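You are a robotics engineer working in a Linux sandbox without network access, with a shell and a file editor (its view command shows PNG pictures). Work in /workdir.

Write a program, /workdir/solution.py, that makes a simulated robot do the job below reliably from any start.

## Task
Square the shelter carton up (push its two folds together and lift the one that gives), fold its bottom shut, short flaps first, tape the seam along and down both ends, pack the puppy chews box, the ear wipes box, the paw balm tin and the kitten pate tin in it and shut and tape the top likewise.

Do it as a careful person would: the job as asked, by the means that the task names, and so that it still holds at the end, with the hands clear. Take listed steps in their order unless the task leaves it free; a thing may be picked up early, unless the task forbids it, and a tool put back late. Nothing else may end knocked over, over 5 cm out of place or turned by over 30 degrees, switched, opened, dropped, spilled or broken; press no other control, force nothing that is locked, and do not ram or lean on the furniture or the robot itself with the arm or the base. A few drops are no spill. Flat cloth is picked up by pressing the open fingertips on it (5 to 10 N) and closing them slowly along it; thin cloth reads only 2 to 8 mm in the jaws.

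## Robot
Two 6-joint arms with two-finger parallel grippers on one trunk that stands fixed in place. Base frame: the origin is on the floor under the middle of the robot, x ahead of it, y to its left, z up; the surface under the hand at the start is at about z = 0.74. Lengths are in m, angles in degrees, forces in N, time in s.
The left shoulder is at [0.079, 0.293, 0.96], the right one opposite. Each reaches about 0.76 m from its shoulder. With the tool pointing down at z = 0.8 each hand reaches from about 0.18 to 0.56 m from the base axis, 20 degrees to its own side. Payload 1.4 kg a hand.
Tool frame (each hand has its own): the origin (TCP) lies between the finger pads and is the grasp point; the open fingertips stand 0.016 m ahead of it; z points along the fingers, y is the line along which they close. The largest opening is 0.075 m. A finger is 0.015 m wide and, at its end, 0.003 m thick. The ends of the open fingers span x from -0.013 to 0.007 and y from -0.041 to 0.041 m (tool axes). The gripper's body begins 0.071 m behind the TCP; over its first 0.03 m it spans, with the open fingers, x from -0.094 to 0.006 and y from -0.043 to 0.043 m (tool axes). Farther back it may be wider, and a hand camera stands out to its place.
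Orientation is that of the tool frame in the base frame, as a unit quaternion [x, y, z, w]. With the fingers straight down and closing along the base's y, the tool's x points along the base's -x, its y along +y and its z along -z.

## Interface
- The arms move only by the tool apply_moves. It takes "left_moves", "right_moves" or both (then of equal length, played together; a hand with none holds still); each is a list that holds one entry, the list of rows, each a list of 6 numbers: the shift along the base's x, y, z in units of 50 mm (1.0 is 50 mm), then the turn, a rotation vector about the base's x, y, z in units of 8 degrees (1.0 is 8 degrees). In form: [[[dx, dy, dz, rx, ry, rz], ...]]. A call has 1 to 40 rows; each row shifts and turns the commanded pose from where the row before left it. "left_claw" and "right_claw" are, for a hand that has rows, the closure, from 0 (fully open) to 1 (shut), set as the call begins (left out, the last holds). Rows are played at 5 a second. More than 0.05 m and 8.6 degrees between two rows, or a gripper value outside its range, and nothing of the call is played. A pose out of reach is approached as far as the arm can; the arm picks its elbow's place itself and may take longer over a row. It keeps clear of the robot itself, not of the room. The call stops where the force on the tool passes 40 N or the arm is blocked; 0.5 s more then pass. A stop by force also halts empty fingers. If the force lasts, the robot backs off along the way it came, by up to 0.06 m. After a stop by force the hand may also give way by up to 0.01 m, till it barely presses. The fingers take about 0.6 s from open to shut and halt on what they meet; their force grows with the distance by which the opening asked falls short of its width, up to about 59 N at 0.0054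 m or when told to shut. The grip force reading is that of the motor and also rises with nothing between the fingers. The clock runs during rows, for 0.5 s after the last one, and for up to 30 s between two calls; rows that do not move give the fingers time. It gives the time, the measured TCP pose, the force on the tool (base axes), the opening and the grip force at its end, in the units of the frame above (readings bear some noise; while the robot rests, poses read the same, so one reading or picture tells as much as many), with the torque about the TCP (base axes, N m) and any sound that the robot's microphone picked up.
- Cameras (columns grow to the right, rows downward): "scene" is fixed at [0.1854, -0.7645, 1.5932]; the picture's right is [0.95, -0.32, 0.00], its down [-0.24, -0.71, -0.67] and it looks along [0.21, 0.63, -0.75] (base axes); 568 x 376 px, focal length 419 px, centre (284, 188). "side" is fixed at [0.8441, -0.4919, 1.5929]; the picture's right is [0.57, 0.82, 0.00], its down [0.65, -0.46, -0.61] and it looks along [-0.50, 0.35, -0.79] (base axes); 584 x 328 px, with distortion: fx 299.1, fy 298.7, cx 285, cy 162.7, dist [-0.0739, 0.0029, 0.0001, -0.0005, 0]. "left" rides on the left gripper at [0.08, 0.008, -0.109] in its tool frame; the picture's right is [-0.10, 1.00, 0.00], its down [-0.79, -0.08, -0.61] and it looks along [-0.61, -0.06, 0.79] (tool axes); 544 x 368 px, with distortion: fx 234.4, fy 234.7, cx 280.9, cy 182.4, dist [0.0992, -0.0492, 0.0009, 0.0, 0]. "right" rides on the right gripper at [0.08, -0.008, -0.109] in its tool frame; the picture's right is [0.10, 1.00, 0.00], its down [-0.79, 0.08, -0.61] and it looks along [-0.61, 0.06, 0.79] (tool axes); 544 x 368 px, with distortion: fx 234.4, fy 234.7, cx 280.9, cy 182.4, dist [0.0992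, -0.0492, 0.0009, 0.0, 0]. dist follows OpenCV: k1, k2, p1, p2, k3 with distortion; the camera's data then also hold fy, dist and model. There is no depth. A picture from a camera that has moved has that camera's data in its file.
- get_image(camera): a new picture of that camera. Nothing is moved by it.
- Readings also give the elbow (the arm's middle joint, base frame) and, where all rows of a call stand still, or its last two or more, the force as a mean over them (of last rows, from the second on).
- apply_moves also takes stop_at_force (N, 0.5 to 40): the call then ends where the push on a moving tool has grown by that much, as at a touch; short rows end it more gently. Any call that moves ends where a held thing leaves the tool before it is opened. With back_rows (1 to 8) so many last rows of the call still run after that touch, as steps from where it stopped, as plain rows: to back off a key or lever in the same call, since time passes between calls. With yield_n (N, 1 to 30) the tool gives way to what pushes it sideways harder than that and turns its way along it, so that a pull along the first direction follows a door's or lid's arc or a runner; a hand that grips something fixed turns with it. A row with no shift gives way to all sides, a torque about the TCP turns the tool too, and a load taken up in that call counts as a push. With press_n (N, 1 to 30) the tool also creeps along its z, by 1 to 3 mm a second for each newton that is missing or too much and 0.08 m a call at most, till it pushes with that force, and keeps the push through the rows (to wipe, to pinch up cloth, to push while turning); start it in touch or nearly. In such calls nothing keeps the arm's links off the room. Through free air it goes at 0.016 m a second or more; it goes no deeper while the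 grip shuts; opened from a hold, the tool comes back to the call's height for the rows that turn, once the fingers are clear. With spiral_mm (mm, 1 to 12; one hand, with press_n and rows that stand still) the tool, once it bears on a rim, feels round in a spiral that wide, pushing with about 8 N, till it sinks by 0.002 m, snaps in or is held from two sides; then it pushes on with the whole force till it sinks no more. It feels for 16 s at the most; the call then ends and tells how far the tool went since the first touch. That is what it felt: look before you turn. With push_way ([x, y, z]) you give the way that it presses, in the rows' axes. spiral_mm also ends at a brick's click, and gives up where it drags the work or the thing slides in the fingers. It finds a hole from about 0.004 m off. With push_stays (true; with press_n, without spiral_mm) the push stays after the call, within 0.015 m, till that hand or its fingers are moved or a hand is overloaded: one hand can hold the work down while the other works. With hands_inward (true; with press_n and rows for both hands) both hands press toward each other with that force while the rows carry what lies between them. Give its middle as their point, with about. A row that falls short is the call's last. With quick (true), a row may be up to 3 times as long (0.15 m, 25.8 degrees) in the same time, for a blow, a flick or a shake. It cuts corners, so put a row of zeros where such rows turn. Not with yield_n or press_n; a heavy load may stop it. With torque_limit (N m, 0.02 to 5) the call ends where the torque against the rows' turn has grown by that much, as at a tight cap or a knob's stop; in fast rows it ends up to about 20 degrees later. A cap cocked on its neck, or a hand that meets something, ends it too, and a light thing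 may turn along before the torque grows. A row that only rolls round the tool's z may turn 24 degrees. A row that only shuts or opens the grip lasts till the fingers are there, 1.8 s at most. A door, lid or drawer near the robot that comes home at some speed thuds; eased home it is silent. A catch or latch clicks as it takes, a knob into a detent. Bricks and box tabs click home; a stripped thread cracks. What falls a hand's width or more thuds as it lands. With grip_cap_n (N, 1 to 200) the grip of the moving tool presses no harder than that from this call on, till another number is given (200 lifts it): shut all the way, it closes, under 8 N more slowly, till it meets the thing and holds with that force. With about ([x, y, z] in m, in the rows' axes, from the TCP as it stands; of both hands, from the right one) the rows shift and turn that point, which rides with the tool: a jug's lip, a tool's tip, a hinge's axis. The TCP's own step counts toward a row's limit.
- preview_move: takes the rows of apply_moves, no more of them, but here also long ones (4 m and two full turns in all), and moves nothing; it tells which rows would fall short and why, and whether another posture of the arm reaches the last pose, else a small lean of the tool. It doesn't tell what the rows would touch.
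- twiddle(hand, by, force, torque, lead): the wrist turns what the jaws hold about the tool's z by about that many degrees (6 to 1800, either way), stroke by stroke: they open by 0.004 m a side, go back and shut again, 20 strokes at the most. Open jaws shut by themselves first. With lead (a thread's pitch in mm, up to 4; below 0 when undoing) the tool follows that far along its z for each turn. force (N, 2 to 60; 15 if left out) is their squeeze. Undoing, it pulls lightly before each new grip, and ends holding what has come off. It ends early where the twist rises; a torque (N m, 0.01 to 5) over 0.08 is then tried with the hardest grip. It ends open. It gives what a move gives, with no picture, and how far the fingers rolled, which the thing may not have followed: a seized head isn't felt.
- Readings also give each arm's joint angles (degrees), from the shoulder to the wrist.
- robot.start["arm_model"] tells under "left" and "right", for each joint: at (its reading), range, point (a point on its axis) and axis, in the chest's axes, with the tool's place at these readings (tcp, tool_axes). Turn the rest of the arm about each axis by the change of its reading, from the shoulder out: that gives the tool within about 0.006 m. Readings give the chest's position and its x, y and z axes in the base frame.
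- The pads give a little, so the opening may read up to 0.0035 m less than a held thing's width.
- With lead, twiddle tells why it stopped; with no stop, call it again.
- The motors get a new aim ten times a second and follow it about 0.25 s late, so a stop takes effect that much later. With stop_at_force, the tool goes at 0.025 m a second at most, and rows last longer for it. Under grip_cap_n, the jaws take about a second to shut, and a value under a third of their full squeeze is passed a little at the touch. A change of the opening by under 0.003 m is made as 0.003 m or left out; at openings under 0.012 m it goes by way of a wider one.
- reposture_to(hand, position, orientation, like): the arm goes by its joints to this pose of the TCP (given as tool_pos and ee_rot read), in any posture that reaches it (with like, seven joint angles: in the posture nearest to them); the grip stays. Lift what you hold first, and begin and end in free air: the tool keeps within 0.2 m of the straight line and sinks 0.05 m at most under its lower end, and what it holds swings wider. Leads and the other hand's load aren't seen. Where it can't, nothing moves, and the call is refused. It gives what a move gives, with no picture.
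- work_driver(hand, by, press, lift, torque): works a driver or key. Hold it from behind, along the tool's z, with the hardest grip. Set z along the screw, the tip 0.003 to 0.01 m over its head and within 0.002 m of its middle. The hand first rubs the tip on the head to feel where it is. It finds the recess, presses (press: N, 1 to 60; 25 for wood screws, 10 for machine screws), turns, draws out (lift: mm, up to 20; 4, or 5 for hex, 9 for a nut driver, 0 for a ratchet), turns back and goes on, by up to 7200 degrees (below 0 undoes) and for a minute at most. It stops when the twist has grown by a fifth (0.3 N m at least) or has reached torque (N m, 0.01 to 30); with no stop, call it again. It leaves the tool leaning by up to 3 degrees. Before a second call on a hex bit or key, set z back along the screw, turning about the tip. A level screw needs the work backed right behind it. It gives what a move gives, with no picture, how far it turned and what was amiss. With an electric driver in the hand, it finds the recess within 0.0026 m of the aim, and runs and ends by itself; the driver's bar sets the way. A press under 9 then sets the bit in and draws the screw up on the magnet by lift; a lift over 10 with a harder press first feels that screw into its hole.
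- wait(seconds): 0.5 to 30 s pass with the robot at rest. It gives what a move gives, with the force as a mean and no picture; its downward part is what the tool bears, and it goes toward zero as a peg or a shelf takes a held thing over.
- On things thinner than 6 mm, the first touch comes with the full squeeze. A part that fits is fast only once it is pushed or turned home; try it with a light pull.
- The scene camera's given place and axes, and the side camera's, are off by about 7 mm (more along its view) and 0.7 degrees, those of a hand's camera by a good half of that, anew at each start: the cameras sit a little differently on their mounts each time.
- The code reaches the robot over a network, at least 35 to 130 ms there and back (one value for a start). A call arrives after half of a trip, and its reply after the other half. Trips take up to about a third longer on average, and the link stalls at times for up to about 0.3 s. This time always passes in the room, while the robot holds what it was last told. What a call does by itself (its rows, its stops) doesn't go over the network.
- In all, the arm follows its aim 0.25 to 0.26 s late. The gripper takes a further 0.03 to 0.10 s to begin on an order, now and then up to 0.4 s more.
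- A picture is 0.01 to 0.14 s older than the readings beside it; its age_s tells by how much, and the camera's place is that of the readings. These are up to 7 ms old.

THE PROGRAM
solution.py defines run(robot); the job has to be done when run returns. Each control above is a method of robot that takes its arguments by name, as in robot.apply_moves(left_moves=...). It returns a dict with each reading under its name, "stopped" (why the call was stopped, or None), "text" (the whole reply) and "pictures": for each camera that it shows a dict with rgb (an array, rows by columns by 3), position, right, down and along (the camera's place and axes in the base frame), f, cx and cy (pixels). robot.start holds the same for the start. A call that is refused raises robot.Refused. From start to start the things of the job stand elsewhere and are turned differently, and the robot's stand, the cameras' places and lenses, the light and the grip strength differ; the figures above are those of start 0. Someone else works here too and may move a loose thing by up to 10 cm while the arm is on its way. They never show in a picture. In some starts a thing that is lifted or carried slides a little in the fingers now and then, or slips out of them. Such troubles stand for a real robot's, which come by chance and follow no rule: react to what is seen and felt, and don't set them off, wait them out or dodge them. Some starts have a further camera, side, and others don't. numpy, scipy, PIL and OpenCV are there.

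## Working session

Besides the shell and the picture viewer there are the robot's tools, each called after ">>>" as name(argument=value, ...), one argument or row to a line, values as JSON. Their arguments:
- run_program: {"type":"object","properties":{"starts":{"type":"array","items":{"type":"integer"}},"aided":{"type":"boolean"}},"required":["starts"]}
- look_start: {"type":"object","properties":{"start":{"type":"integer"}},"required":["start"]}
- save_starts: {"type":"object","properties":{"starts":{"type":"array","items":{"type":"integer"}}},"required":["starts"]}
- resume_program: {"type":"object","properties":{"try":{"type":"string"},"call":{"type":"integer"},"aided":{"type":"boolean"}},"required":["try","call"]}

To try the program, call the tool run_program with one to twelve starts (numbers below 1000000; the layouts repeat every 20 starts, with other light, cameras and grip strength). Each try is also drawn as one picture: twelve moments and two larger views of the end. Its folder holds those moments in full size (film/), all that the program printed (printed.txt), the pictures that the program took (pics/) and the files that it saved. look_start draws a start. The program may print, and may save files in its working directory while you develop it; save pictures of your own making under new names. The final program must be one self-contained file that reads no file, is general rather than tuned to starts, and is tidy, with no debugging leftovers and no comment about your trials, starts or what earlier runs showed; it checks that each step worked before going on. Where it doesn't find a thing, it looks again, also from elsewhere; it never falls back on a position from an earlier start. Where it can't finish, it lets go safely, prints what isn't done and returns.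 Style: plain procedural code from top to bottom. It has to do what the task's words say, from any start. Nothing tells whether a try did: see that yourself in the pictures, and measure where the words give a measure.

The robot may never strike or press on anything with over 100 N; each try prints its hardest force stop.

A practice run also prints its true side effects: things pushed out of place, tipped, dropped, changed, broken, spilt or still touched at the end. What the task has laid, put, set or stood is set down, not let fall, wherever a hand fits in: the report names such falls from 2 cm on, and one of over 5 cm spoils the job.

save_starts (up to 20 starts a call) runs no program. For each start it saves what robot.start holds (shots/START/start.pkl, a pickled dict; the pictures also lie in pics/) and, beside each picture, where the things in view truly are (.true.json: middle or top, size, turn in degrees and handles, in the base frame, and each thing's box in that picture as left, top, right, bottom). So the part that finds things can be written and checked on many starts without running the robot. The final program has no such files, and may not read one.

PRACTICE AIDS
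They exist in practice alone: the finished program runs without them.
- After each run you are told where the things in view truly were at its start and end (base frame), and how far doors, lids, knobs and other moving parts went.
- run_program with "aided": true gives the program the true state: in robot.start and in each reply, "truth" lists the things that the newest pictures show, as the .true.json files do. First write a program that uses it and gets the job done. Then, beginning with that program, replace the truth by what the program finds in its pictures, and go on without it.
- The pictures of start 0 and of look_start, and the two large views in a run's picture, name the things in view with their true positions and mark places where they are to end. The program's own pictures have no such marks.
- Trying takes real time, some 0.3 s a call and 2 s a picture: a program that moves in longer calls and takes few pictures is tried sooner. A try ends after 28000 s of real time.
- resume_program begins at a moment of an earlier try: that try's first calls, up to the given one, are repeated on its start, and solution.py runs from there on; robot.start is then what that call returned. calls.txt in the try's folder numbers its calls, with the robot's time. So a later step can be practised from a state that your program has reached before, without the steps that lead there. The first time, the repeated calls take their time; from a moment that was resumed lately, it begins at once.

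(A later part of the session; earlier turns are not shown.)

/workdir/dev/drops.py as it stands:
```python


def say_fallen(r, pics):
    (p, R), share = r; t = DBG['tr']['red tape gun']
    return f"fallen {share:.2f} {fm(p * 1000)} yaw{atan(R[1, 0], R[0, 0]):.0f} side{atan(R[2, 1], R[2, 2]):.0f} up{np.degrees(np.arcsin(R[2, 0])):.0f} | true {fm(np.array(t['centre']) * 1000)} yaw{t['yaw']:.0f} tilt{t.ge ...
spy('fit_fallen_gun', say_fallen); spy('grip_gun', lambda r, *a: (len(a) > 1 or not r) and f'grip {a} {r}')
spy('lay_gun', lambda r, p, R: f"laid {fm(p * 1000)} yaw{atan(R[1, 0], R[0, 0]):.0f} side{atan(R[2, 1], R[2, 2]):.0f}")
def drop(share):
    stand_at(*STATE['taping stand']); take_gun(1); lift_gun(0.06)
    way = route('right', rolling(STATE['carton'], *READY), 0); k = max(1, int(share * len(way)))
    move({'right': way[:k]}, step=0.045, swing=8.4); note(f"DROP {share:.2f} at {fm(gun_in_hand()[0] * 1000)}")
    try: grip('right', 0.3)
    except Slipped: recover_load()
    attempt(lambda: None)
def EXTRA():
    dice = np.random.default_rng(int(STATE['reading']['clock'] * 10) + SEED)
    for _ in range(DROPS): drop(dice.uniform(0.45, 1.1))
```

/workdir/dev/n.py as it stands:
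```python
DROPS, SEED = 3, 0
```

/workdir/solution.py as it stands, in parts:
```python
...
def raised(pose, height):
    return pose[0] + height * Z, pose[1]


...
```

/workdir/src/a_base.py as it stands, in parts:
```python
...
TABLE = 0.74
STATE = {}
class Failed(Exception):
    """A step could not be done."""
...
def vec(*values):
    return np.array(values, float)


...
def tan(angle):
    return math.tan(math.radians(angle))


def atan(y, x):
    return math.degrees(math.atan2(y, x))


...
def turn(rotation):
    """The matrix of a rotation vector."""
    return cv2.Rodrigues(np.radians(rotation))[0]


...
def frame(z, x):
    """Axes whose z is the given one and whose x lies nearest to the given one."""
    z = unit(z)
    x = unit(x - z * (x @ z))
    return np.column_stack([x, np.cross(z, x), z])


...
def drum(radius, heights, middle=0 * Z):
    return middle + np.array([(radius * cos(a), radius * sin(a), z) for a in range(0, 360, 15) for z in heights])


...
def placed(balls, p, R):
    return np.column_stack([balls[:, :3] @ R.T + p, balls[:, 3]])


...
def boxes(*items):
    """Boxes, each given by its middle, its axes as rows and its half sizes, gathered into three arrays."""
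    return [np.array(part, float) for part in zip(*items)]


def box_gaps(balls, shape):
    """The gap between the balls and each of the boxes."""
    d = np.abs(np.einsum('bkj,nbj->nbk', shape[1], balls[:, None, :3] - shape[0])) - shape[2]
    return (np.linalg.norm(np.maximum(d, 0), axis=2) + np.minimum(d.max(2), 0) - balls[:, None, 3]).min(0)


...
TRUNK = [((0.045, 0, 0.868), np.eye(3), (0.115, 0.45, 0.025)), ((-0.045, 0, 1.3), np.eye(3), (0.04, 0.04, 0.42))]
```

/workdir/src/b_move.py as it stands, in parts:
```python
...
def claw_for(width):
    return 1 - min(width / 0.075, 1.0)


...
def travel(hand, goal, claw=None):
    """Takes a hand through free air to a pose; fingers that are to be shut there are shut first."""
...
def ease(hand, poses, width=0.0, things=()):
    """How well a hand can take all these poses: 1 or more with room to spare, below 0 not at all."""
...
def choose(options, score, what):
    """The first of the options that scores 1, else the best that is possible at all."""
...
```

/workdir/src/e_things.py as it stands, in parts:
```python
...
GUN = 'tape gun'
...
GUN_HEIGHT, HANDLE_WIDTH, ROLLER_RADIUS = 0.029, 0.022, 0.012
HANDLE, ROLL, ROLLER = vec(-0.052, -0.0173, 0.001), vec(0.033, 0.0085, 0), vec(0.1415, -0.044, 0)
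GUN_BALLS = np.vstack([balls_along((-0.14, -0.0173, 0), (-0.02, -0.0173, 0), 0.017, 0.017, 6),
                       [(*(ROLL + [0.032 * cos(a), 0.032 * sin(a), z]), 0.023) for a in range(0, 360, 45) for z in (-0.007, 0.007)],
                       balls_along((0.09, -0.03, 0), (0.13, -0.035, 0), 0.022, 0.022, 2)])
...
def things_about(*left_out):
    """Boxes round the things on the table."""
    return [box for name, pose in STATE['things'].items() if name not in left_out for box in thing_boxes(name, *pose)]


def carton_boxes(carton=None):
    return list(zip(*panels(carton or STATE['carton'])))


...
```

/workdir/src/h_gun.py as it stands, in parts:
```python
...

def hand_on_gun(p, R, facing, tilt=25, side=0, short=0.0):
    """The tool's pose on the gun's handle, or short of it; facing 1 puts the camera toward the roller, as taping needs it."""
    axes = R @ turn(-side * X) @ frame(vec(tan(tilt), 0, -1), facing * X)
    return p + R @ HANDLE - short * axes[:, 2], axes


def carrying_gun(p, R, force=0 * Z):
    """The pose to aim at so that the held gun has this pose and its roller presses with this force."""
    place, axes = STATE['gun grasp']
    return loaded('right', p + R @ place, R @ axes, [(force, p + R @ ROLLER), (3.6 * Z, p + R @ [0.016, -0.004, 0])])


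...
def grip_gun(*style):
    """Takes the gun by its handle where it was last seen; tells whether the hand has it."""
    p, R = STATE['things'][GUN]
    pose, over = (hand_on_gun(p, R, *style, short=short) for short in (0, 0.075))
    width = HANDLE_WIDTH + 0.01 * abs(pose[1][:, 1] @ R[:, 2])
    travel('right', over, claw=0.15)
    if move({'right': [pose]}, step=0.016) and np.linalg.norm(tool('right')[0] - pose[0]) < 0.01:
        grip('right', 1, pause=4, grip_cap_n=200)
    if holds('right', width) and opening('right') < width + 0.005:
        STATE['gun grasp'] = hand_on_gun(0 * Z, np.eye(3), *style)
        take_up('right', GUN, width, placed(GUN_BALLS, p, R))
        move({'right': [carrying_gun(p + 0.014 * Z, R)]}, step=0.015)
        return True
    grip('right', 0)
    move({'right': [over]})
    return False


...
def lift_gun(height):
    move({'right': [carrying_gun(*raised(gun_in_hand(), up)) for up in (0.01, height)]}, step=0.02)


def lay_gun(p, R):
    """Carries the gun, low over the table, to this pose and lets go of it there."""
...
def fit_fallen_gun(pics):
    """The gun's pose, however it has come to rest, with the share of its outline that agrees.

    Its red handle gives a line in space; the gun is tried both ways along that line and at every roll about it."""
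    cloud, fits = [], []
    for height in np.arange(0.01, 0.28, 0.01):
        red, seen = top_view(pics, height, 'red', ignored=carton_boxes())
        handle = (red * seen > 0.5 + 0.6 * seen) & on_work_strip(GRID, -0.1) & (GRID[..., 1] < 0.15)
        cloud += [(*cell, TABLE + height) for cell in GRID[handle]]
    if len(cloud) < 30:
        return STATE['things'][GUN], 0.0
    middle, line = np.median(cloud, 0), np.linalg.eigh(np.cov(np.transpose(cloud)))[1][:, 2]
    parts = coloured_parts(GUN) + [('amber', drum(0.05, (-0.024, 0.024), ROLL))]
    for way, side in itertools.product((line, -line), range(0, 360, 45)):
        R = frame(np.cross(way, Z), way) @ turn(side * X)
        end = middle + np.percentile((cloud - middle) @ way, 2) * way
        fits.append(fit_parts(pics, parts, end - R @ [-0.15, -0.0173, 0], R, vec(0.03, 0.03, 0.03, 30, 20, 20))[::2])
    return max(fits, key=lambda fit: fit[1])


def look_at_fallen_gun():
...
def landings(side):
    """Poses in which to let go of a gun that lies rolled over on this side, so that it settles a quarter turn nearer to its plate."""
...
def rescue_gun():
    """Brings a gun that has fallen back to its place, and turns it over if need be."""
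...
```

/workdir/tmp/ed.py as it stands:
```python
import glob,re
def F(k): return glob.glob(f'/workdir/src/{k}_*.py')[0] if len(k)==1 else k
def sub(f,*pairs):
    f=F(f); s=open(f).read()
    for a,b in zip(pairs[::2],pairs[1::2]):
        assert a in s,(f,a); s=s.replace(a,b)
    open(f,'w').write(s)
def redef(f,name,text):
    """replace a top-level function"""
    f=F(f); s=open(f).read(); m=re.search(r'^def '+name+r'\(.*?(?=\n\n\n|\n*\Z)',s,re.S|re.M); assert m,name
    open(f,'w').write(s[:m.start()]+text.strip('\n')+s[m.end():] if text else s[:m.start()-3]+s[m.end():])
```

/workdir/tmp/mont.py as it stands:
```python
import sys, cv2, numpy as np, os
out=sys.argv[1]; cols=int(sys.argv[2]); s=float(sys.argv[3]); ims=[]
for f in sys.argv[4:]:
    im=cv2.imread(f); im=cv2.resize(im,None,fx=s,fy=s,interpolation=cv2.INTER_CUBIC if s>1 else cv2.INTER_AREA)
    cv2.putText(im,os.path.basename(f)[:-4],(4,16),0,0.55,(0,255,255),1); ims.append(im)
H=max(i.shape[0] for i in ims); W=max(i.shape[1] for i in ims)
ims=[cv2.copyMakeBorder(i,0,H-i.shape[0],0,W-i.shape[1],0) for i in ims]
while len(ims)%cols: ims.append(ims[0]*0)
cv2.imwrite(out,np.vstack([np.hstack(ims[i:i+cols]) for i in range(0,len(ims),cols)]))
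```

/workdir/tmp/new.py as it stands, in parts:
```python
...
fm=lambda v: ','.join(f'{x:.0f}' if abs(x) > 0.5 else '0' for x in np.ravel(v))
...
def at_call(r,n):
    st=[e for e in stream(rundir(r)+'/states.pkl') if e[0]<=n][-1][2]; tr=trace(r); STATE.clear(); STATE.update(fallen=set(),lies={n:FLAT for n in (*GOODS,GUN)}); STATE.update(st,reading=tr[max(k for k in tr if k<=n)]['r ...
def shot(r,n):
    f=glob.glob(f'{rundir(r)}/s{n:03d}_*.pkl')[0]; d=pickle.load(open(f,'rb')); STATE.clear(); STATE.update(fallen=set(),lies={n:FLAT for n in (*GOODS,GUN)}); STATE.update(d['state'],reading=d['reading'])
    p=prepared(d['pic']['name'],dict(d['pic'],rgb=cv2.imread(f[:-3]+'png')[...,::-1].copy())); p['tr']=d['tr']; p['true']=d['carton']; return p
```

```bash
cd /workdir && cat tmp/q2.py; ls runs/093*/ | tail -12; ls runs/093*/film | tail -3; ls runs | tail -3
```

```text
exec(open('/workdir/tmp/new.py').read())
at_call('093_415',207)
print(STATE['gun home'][0],STATE['gun park'][0])
p=vec(.448,-.607,.769)
for yaw in range(0,360,20):
    R=turn(yaw*Z)
    print(yaw,[round(float(ease('right',[hand_on_gun(*raised((p,R),up),f,t,short=s) for up,s in((0,0),(0,.075),(.05,0))],.06,carton_boxes())),1) for f in(-1,1) for t in (25,10,40,-5)])
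print([ (fm(1000*np.array(b[0])),fm(1000*np.array(b[2]))) for b in STATE['room'][:3]])
s202_right.pkl
s202_right.png
s204_right.pkl
s204_right.png
s206_right.pkl
s206_right.png
s207_scene.pkl
s207_scene.png
solution.py
states.pkl
sum.txt
trace.pkl
09_314s.png
10_357s.png
11_396s.png
092_start418
092_start419
093_start415
```

```bash
cd /workdir && cat > tmp/q2.py <<'E'
exec(open('/workdir/tmp/new.py').read())
at_call('093_415',207)
print(STATE['gun home'][0],STATE['gun park'][0],STATE['edge'],STATE['inward'])
for x,y in ((.448,-.607),(.35,-.6),(.28,-.5),(.45,-.45),(.35,-.4)):
  p=vec(x,y,.769); o=''
  for yaw in range(0,360,15):
    R=turn(yaw*Z)
    sc=lambda st: max(ease('right',[hand_on_gun(*raised((p,R),up),f,t,short=s) for up,s in((0,0),(0,.075),(.05,0))],.06,carton_boxes()) for f,t in st)
    o+='#' if sc([(f,t) for f in(-1,1) for t in (25,10,40,-5)])>.1 else '+' if sc([(-1,-15),(1,-15),(1,-25),(1,55),(-1,55)])>.1 else '.'
  print(x,y,o)
E
python3 tmp/q2.py; python3 tmp/mont.py tmp/m.png 2 1 runs/093*/s204_right.png runs/093*/s207_scene.png
```

```text
[ 0.399  -0.4948  0.769 ] [ 0.3969 -0.6148  0.769 ] [ 0.2007 -0.2214  0.74  ] [ 0.9998 -0.0175  0.    ]
0.448 -0.607 ######++++++++##########
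0.35 -0.6 ########################
0.28 -0.5 #####################+.+
0.45 -0.45 #########+++++####++####
0.35 -0.4 #############..+.+######
```

```bash
cd /workdir && cat > tmp/e1.py <<'E'
exec(open('tmp/ed.py').read())
redef('h','landings','''def landings(side):
    """Poses in which to let go of a gun that lies rolled over by this much, so that it settles a quarter turn nearer to its plate."""
    home, axes = STATE['gun home']
    rolls = (-105, -111) if abs(side) == 180 else sorted({0.3 * side, 0.4 * side, 0.5 * side}, key=abs)
    poses = [(home + axes @ ROLL + depth * STATE['inward'] - R @ ROLL, R) for roll in rolls
             for R in (turn(yaw * Z) @ axes @ turn(roll * X) for yaw in sorted(range(-180, 180, 20), key=abs))
             for depth in (0, -0.04, 0.04)]
    rims = np.vstack([drum(0.052, (-GUN_HEIGHT, 0.024), ROLL), drum(0.016, (-GUN_HEIGHT, 0.024), ROLLER)])
    return [(p + (TABLE - (rims @ R.T + p)[:, 2].min()) * Z, R) for p, R in poses]
''')
redef('h','rescue_gun','''def rescue_gun():
    """Brings a gun that has fallen back to its place; where one grasp cannot do that, it is turned round or over by stages."""
    def handiness(pose, style):
        poses = [hand_on_gun(*raised(pose, up), *style, short=short) for up, short in ((0, 0), (0, 0.075), (0.05, 0))]
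        return ease('right', poses, 0.06, others)

    def score(plan):
        pose, style = plan
        clear = box_gaps(placed(GUN_BALLS, *pose), boxes(*TRUNK, STATE['room'][1], *others)).min()
        return min(styles[style], handiness(pose, style), clear / (0.003 if pose is goal else 0.03)) * (3 if pose is goal else 1)

    goal = STATE.get('gun park', STATE['gun home'])
    for _ in range(8):
        p, R = look_at_fallen_gun()
        side, others = 90 * round(atan(R[2, 1], R[2, 2]) / 90), things_about(GUN) + carton_boxes()
        styles = [(facing, tilt - 7 * facing, side) for tilt in (18, 32, 0, -20) for facing in (-1, 1)]
        styles = {style: handiness((p, R), style) for style in styles}
        pose, style = choose(itertools.product([goal] * (side == 0) + landings(side), styles), score, 'take the fallen gun')
        if grip_gun(*style):
            lift_gun(0.035)
            travel('right', carrying_gun(*raised(pose, 0.05)))
            lay_gun(*pose)
            if pose is goal:
                return STATE['fallen'].remove(GUN)
    raise Failed('the fallen tape gun could not be laid straight')
''')
E
python3 tmp/e1.py; echo "DROPS, SEED = 4, 0" > dev/n.py; python3 build.py 8 dev/drops.py dev/n.py from=092_415 step=9
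```

```text
resume 092_start415 call 183
```

>>> resume_program(
  try="092_start415",
  call=183,
  aided=true,
)

```text
start 415: the program ran to its end; ended at 498 s after 75 calls; force stops 0; side effects: none; picture: runs/094_start415/film.png
truly, at the start (base frame, m): shelter carton middle [0.409, -0.147, 0.742], turned -88.0 degrees; puppy chews box middle [0.287, 0.169, 0.757], turned -158.0 degrees; shelter carton inside top [0.365, -0.148, 0.818], turned -88.0 degrees; ear wipes box middle [0.516, 0.163, 0.753], turned -35.0 degrees; paw balm tin middle [0.499, 0.043, 0.755], turned 37.0 degrees; kitten pate tin middle [0.392, 0.021, 0.757], turned 95.0 degrees; shelter carton left bottom flap middle [0.323, -0.115, 0.748], turned to 0.0 degrees (shut 90.0, open 0.0); shelter carton front bottom flap middle [0.321, -0.15, 0.742], turned to 0.0 degrees (shut 90.0, open 0.0); shelter carton left wall middle [0.408, -0.112, 0.748], turned to 2.0 degrees (shut 90.0, open 0.0); treat tube middle [0.302, 0.325, 0.781], turned -88.0 degrees; treat tube middle [0.412, 0.319, 0.781], turned -85.0 degrees; shelter carton back bottom flap middle [0.326, -0.3, 0.751], turned to 0.0 degrees (shut 90.0, open 0.0); shelter carton left top flap middle [0.493, -0.109, 0.748], turned to 0.0 degrees (shut 90.0, open 0.0); shelter carton back wall middle [0.415, -0.297, 0.751], turned to 178.0 degrees (shut 90.0, open 0.0); shelter carton front top flap middle [0.498, -0.144, 0.742], turned to 0.0 degrees (shut 90.0, open 0.0); shelter carton right bottom flap middle [0.331, -0.335, 0.744], turned to -0.0 degrees (shut 90.0, open 0.0)
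truly, at the end (base frame, m): shelter carton middle [0.35, -0.232, 0.866], turned -51.0 degrees; puppy chews box middle [0.287, 0.169, 0.757], turned -158.0 degrees; ear wipes box middle [0.516, 0.163, 0.753], turned -35.0 degrees; paw balm tin middle [0.441, 0.104, 0.755], turned 39.0 degrees; kitten pate tin middle [0.381, 0.023, 0.757], turned 35.0 degrees; red tape gun middle [0.453, -0.547, 0.789], turned 146.0 degrees; keeper cap middle [0.327, 0.465, 0.749], turned -98.0 degrees; treat tube middle [0.302, 0.325, 0.781], turned -88.0 degrees; spinner base middle [0.466, 0.568, 0.756], turned -91.0 degrees; shelter carton front bottom flap middle [0.371, -0.215, 0.944], turned to 45.3 degrees (shut 90.0, open 0.0); forked post middle [0.334, 0.799, 0.749], turned 3.0 degrees; treat tube middle [0.412, 0.319, 0.781], turned -85.0 degrees; shelter carton right bottom flap middle [0.456, -0.24, 0.915], turned to 86.9 degrees (shut 90.0, open 0.0); shelter carton right wall middle [0.48, -0.27, 0.866], turned to 89.8 degrees (shut 90.0, open 0.0); shelter carton front top flap middle [0.35, -0.232, 0.778], turned to -0.0 degrees (shut 90.0, open 0.0)
truly, parts that move: shelter carton left bottom flap turns from 90 (shut) to 0 (open) degrees: 0 at the start, 0 to 86.6 on the way, 86.6 at the end; shelter carton front bottom flap turns from 90 (shut) to 0 (open) degrees: 0 at the start, 0 to 45.3 on the way, 45.3 at the end; shelter carton left wall turns from 90 (shut) to 0 (open) degrees: 2 at the start, 2 to 89.8 on the way, 89.8 at the end; shelter carton back bottom flap turns from 90 (shut) to 0 (open) degrees: 0 at the start, 0 to 46.7 on the way, 46.7 at the end; shelter carton left top flap turns from 90 (shut) to 0 (open) degrees: 0 at the start, 0 to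 0 on the way, 0 at the end; shelter carton back wall turns from 90 (shut) to 0 (open) degrees: 178 at the start, 90.2 to 178 on the way, 90.2 at the end; shelter carton front top flap turns from 90 (shut) to 0 (open) degrees: 0 at the start, 0 to 0 on the way, -0 at the end; shelter carton right bottom flap turns from 90 (shut) to 0 (open) degrees: -0 at the start, -0 to 86.9 on the way, 86.9 at the end
```

```bash
cd /workdir && cat runs/094*/sum.txt; python3 tmp/mont.py tmp/m.png 2 1 $(ls runs/094*/s*_*.png | tail -4)
```

```text
DROP 0.49 at 368,-526,885
   *192 drop tape slid -46,2,144
   192 SLIPPED tape gun
   207 fallen 0.69 456,-540,771 yaw124 side2 up2 | true 463,-538,769 yaw123 tilt0
   211 grip (1, -27, 0) True
   217 laid 417,-509,769 yaw57 side0
   224 fallen 0.64 419,-507,775 yaw56 side-2 up-1 | true 421,-505,769 yaw57 tilt0
   228 grip (-1, 25, 0) True
   234 laid 397,-615,769 yaw17 side0
DROP 0.57 at 354,-526,888
   *243 drop tape slid -56,-15,129
   243 SLIPPED tape gun
   258 fallen 0.70 445,-551,793 yaw145 side-90 up22 | true 453,-547,789 yaw146 tilt90
FAIL @258 NoPosture('no posture to take the fallen gun') choose:458<rescue_gun:1563<attempt:2276<drop:2468<EXTRA:2471
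```

View /workdir/tmp/m.png

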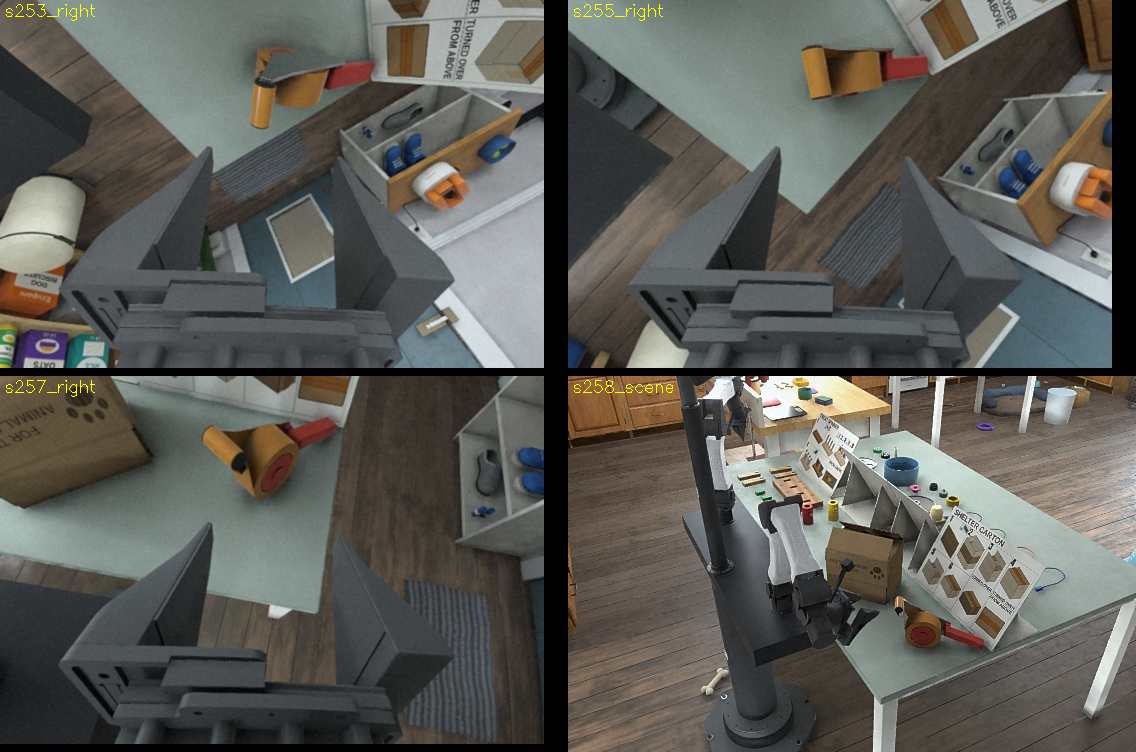

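```bash
cd /workdir && cat > tmp/e1.py <<'E'
exec(open('tmp/ed.py').read())
redef('h','hand_on_gun','''def hand_on_gun(p, R, facing, tilt=25, side=0, short=0.0):
    """The tool's pose on the gun's handle, or short of it; facing 1 puts the camera toward the roller, as taping needs it.

    A gun that stands on its edge is taken across its roll instead."""
    axes = R @ turn(-side * X) @ frame(vec(tan(tilt), 0, -1), facing * X)
    hold = R @ ROLL - 0.035 * axes[:, 2] if abs(side) == 90 else R @ HANDLE
    return p + hold - short * axes[:, 2], axes
''')
sub('h','HANDLE_WIDTH + 0.01 * abs','HANDLE_WIDTH + 0.03 * abs',"over, claw=0.15)","over, claw=claw_for(width + 0.042))")
E
python3 tmp/e1.py; echo "DROPS, SEED = 6, 0
FIRSTFIX = 1" > dev/n.py; sed -i 's/^def EXTRA():/def EXTRA():\n    attempt(lambda: None)/' dev/drops.py; python3 build.py 8 dev/drops.py dev/n.py from=094_415 call=256 first=9
```

```text
resume 094_start415 call 256
```

>>> resume_program(
  try="094_start415",
  call=256,
  aided=true,
)

```text
start 415: the program ran to its end; ended at 533 s after 21 calls; force stops 0; side effects: none; picture: runs/095_start415/film.png
truly, at the start (base frame, m): shelter carton middle [0.409, -0.147, 0.742], turned -88.0 degrees; puppy chews box middle [0.287, 0.169, 0.757], turned -158.0 degrees; shelter carton inside top [0.365, -0.148, 0.818], turned -88.0 degrees; ear wipes box middle [0.516, 0.163, 0.753], turned -35.0 degrees; paw balm tin middle [0.499, 0.043, 0.755], turned 37.0 degrees; kitten pate tin middle [0.392, 0.021, 0.757], turned 95.0 degrees; shelter carton left bottom flap middle [0.323, -0.115, 0.748], turned to 0.0 degrees (shut 90.0, open 0.0); shelter carton front bottom flap middle [0.321, -0.15, 0.742], turned to 0.0 degrees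 (shut 90.0, open 0.0); shelter carton left wall middle [0.408, -0.112, 0.748], turned to 2.0 degrees (shut 90.0, open 0.0); treat tube middle [0.302, 0.325, 0.781], turned -88.0 degrees; treat tube middle [0.412, 0.319, 0.781], turned -85.0 degrees; shelter carton back bottom flap middle [0.326, -0.3, 0.751], turned to 0.0 degrees (shut 90.0, open 0.0); shelter carton left top flap middle [0.493, -0.109, 0.748], turned to 0.0 degrees (shut 90.0, open 0.0); shelter carton back wall middle [0.415, -0.297, 0.751], turned to 178.0 degrees (shut 90.0, open 0.0); shelter carton front top flap middle [0.498, -0.144, 0.742], turned to 0.0 degrees (shut 90.0, open 0.0); shelter carton right bottom flap middle [0.331, -0.335, 0.744], turned to -0.0 degrees (shut 90.0, open 0.0)
truly, at the end (base frame, m): shelter carton middle [0.35, -0.232, 0.866], turned -51.0 degrees; puppy chews box middle [0.287, 0.169, 0.757], turned -158.0 degrees; ear wipes box middle [0.516, 0.163, 0.753], turned -35.0 degrees; paw balm tin middle [0.441, 0.104, 0.755], turned 39.0 degrees; kitten pate tin middle [0.381, 0.023, 0.757], turned 35.0 degrees; red tape gun middle [0.436, -0.629, 0.776], turned 101.0 degrees; keeper cap middle [0.327, 0.465, 0.749], turned -98.0 degrees; treat tube middle [0.302, 0.325, 0.781], turned -88.0 degrees; spinner base middle [0.466, 0.568, 0.756], turned -91.0 degrees; forked post middle [0.334, 0.799, 0.749], turned 3.0 degrees; treat tube middle [0.412, 0.319, 0.781], turned -85.0 degrees
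truly, parts that move: shelter carton left bottom flap turns from 90 (shut) to 0 (open) degrees: 0 at the start, 0 to 86.6 on the way, 86.6 at the end; shelter carton front bottom flap turns from 90 (shut) to 0 (open) degrees: 0 at the start, 0 to 45.3 on the way, 45.3 at the end; shelter carton left wall turns from 90 (shut) to 0 (open) degrees: 2 at the start, 2 to 89.8 on the way, 89.8 at the end; shelter carton back bottom flap turns from 90 (shut) to 0 (open) degrees: 0 at the start, 0 to 46.7 on the way, 46.7 at the end; shelter carton left top flap turns from 90 (shut) to 0 (open) degrees: 0 at the start, 0 to 0 on the way, 0 at the end; shelter carton back wall turns from 90 (shut) to 0 (open) degrees: 178 at the start, 90.2 to 178 on the way, 90.2 at the end; shelter carton front top flap turns from 90 (shut) to 0 (open) degrees: 0 at the start, 0 to 0 on the way, -0 at the end; shelter carton right bottom flap turns from 90 (shut) to 0 (open) degrees: -0 at the start, -0 to 86.9 on the way, 86.9 at the end
```

```bash
cd /workdir && cat runs/095*/sum.txt
```

```text
   263 fallen 0.22 437,-605,774 yaw93 side-109 up37 | true 435,-629,776 yaw102 tilt106
   270 fallen 0.30 438,-771,668 yaw-78 side139 up-49 | true 435,-629,776 yaw102 tilt106
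   277 fallen 0.17 486,-649,714 yaw22 side-89 up-24 | true 436,-629,776 yaw101 tilt106
FAIL @277 Failed('the fallen tape gun is not found') look_at_fallen_gun:1535<rescue_gun:1562<attempt:2279<EXTRA:2473
```

```bash
cd /workdir && python3 tmp/mont.py tmp/m.png 3 0.7 $(ls runs/095*/s*_*.png | head -6)
```

```text
(no output)
```

View /workdir/tmp/m.png

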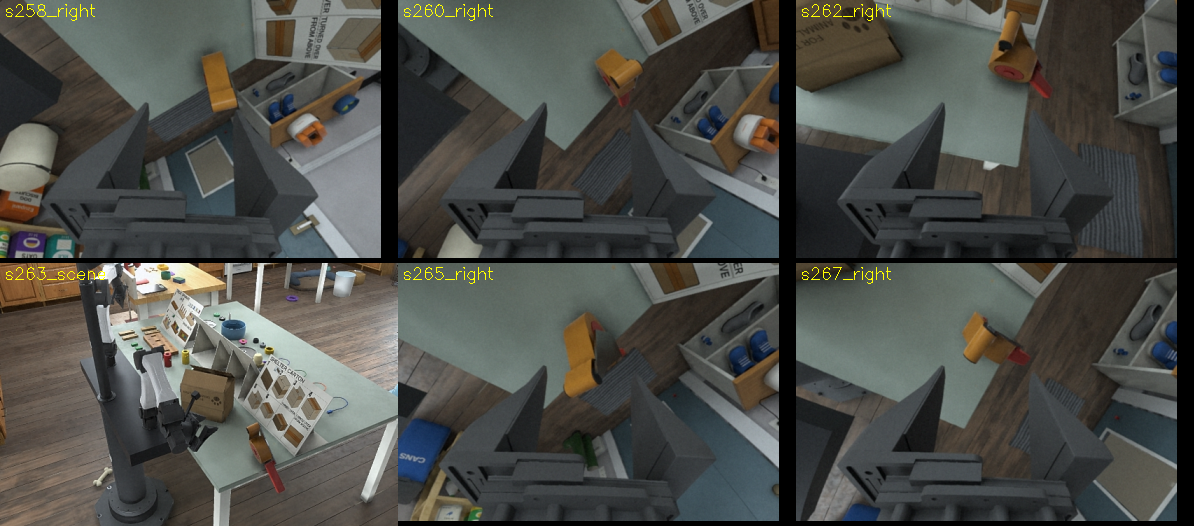

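```bash
cd /workdir && sed -i 's/np.arange(0.01, 0.28, 0.01)/np.arange(-0.07, 0.28, 0.01)/' src/h_gun.py && cat > tmp/q3.py <<'E'
exec(open('/workdir/tmp/new.py').read())
for r,ns in (('095_415',(258,260,262,263)),('094_415',(253,255,257,258)),('093_415',(202,204,206,207))):
    pics=[shot(r,n) for n in ns]; t0=time.time(); (p,R),s=fit_fallen_gun(pics); t=pics[-1]['tr']['red tape gun']
    print(f"{s:.2f} {fm(p * 1000)} yaw{atan(R[1, 0], R[0, 0]):.0f} side{atan(R[2, 1], R[2, 2]):.0f} up{np.degrees(np.arcsin(R[2, 0])):.0f} | true {fm(np.array(t['centre']) * 1000)} yaw{t['yaw']:.0f} {time.time()-t0:.0f}s")
E
python3 tmp/q3.py; echo "DROPS, SEED = 6, 0" > dev/n.py; python3 build.py 8 dev/drops.py dev/n.py
```

```text
0.57 430,-631,780 yaw100 side-116 up48 | true 435,-629,776 yaw102 9s
0.70 445,-551,793 yaw145 side-90 up22 | true 453,-547,789 yaw146 9s
0.71 440,-610,773 yaw132 side1 up1 | true 448,-607,769 yaw132 9s
```

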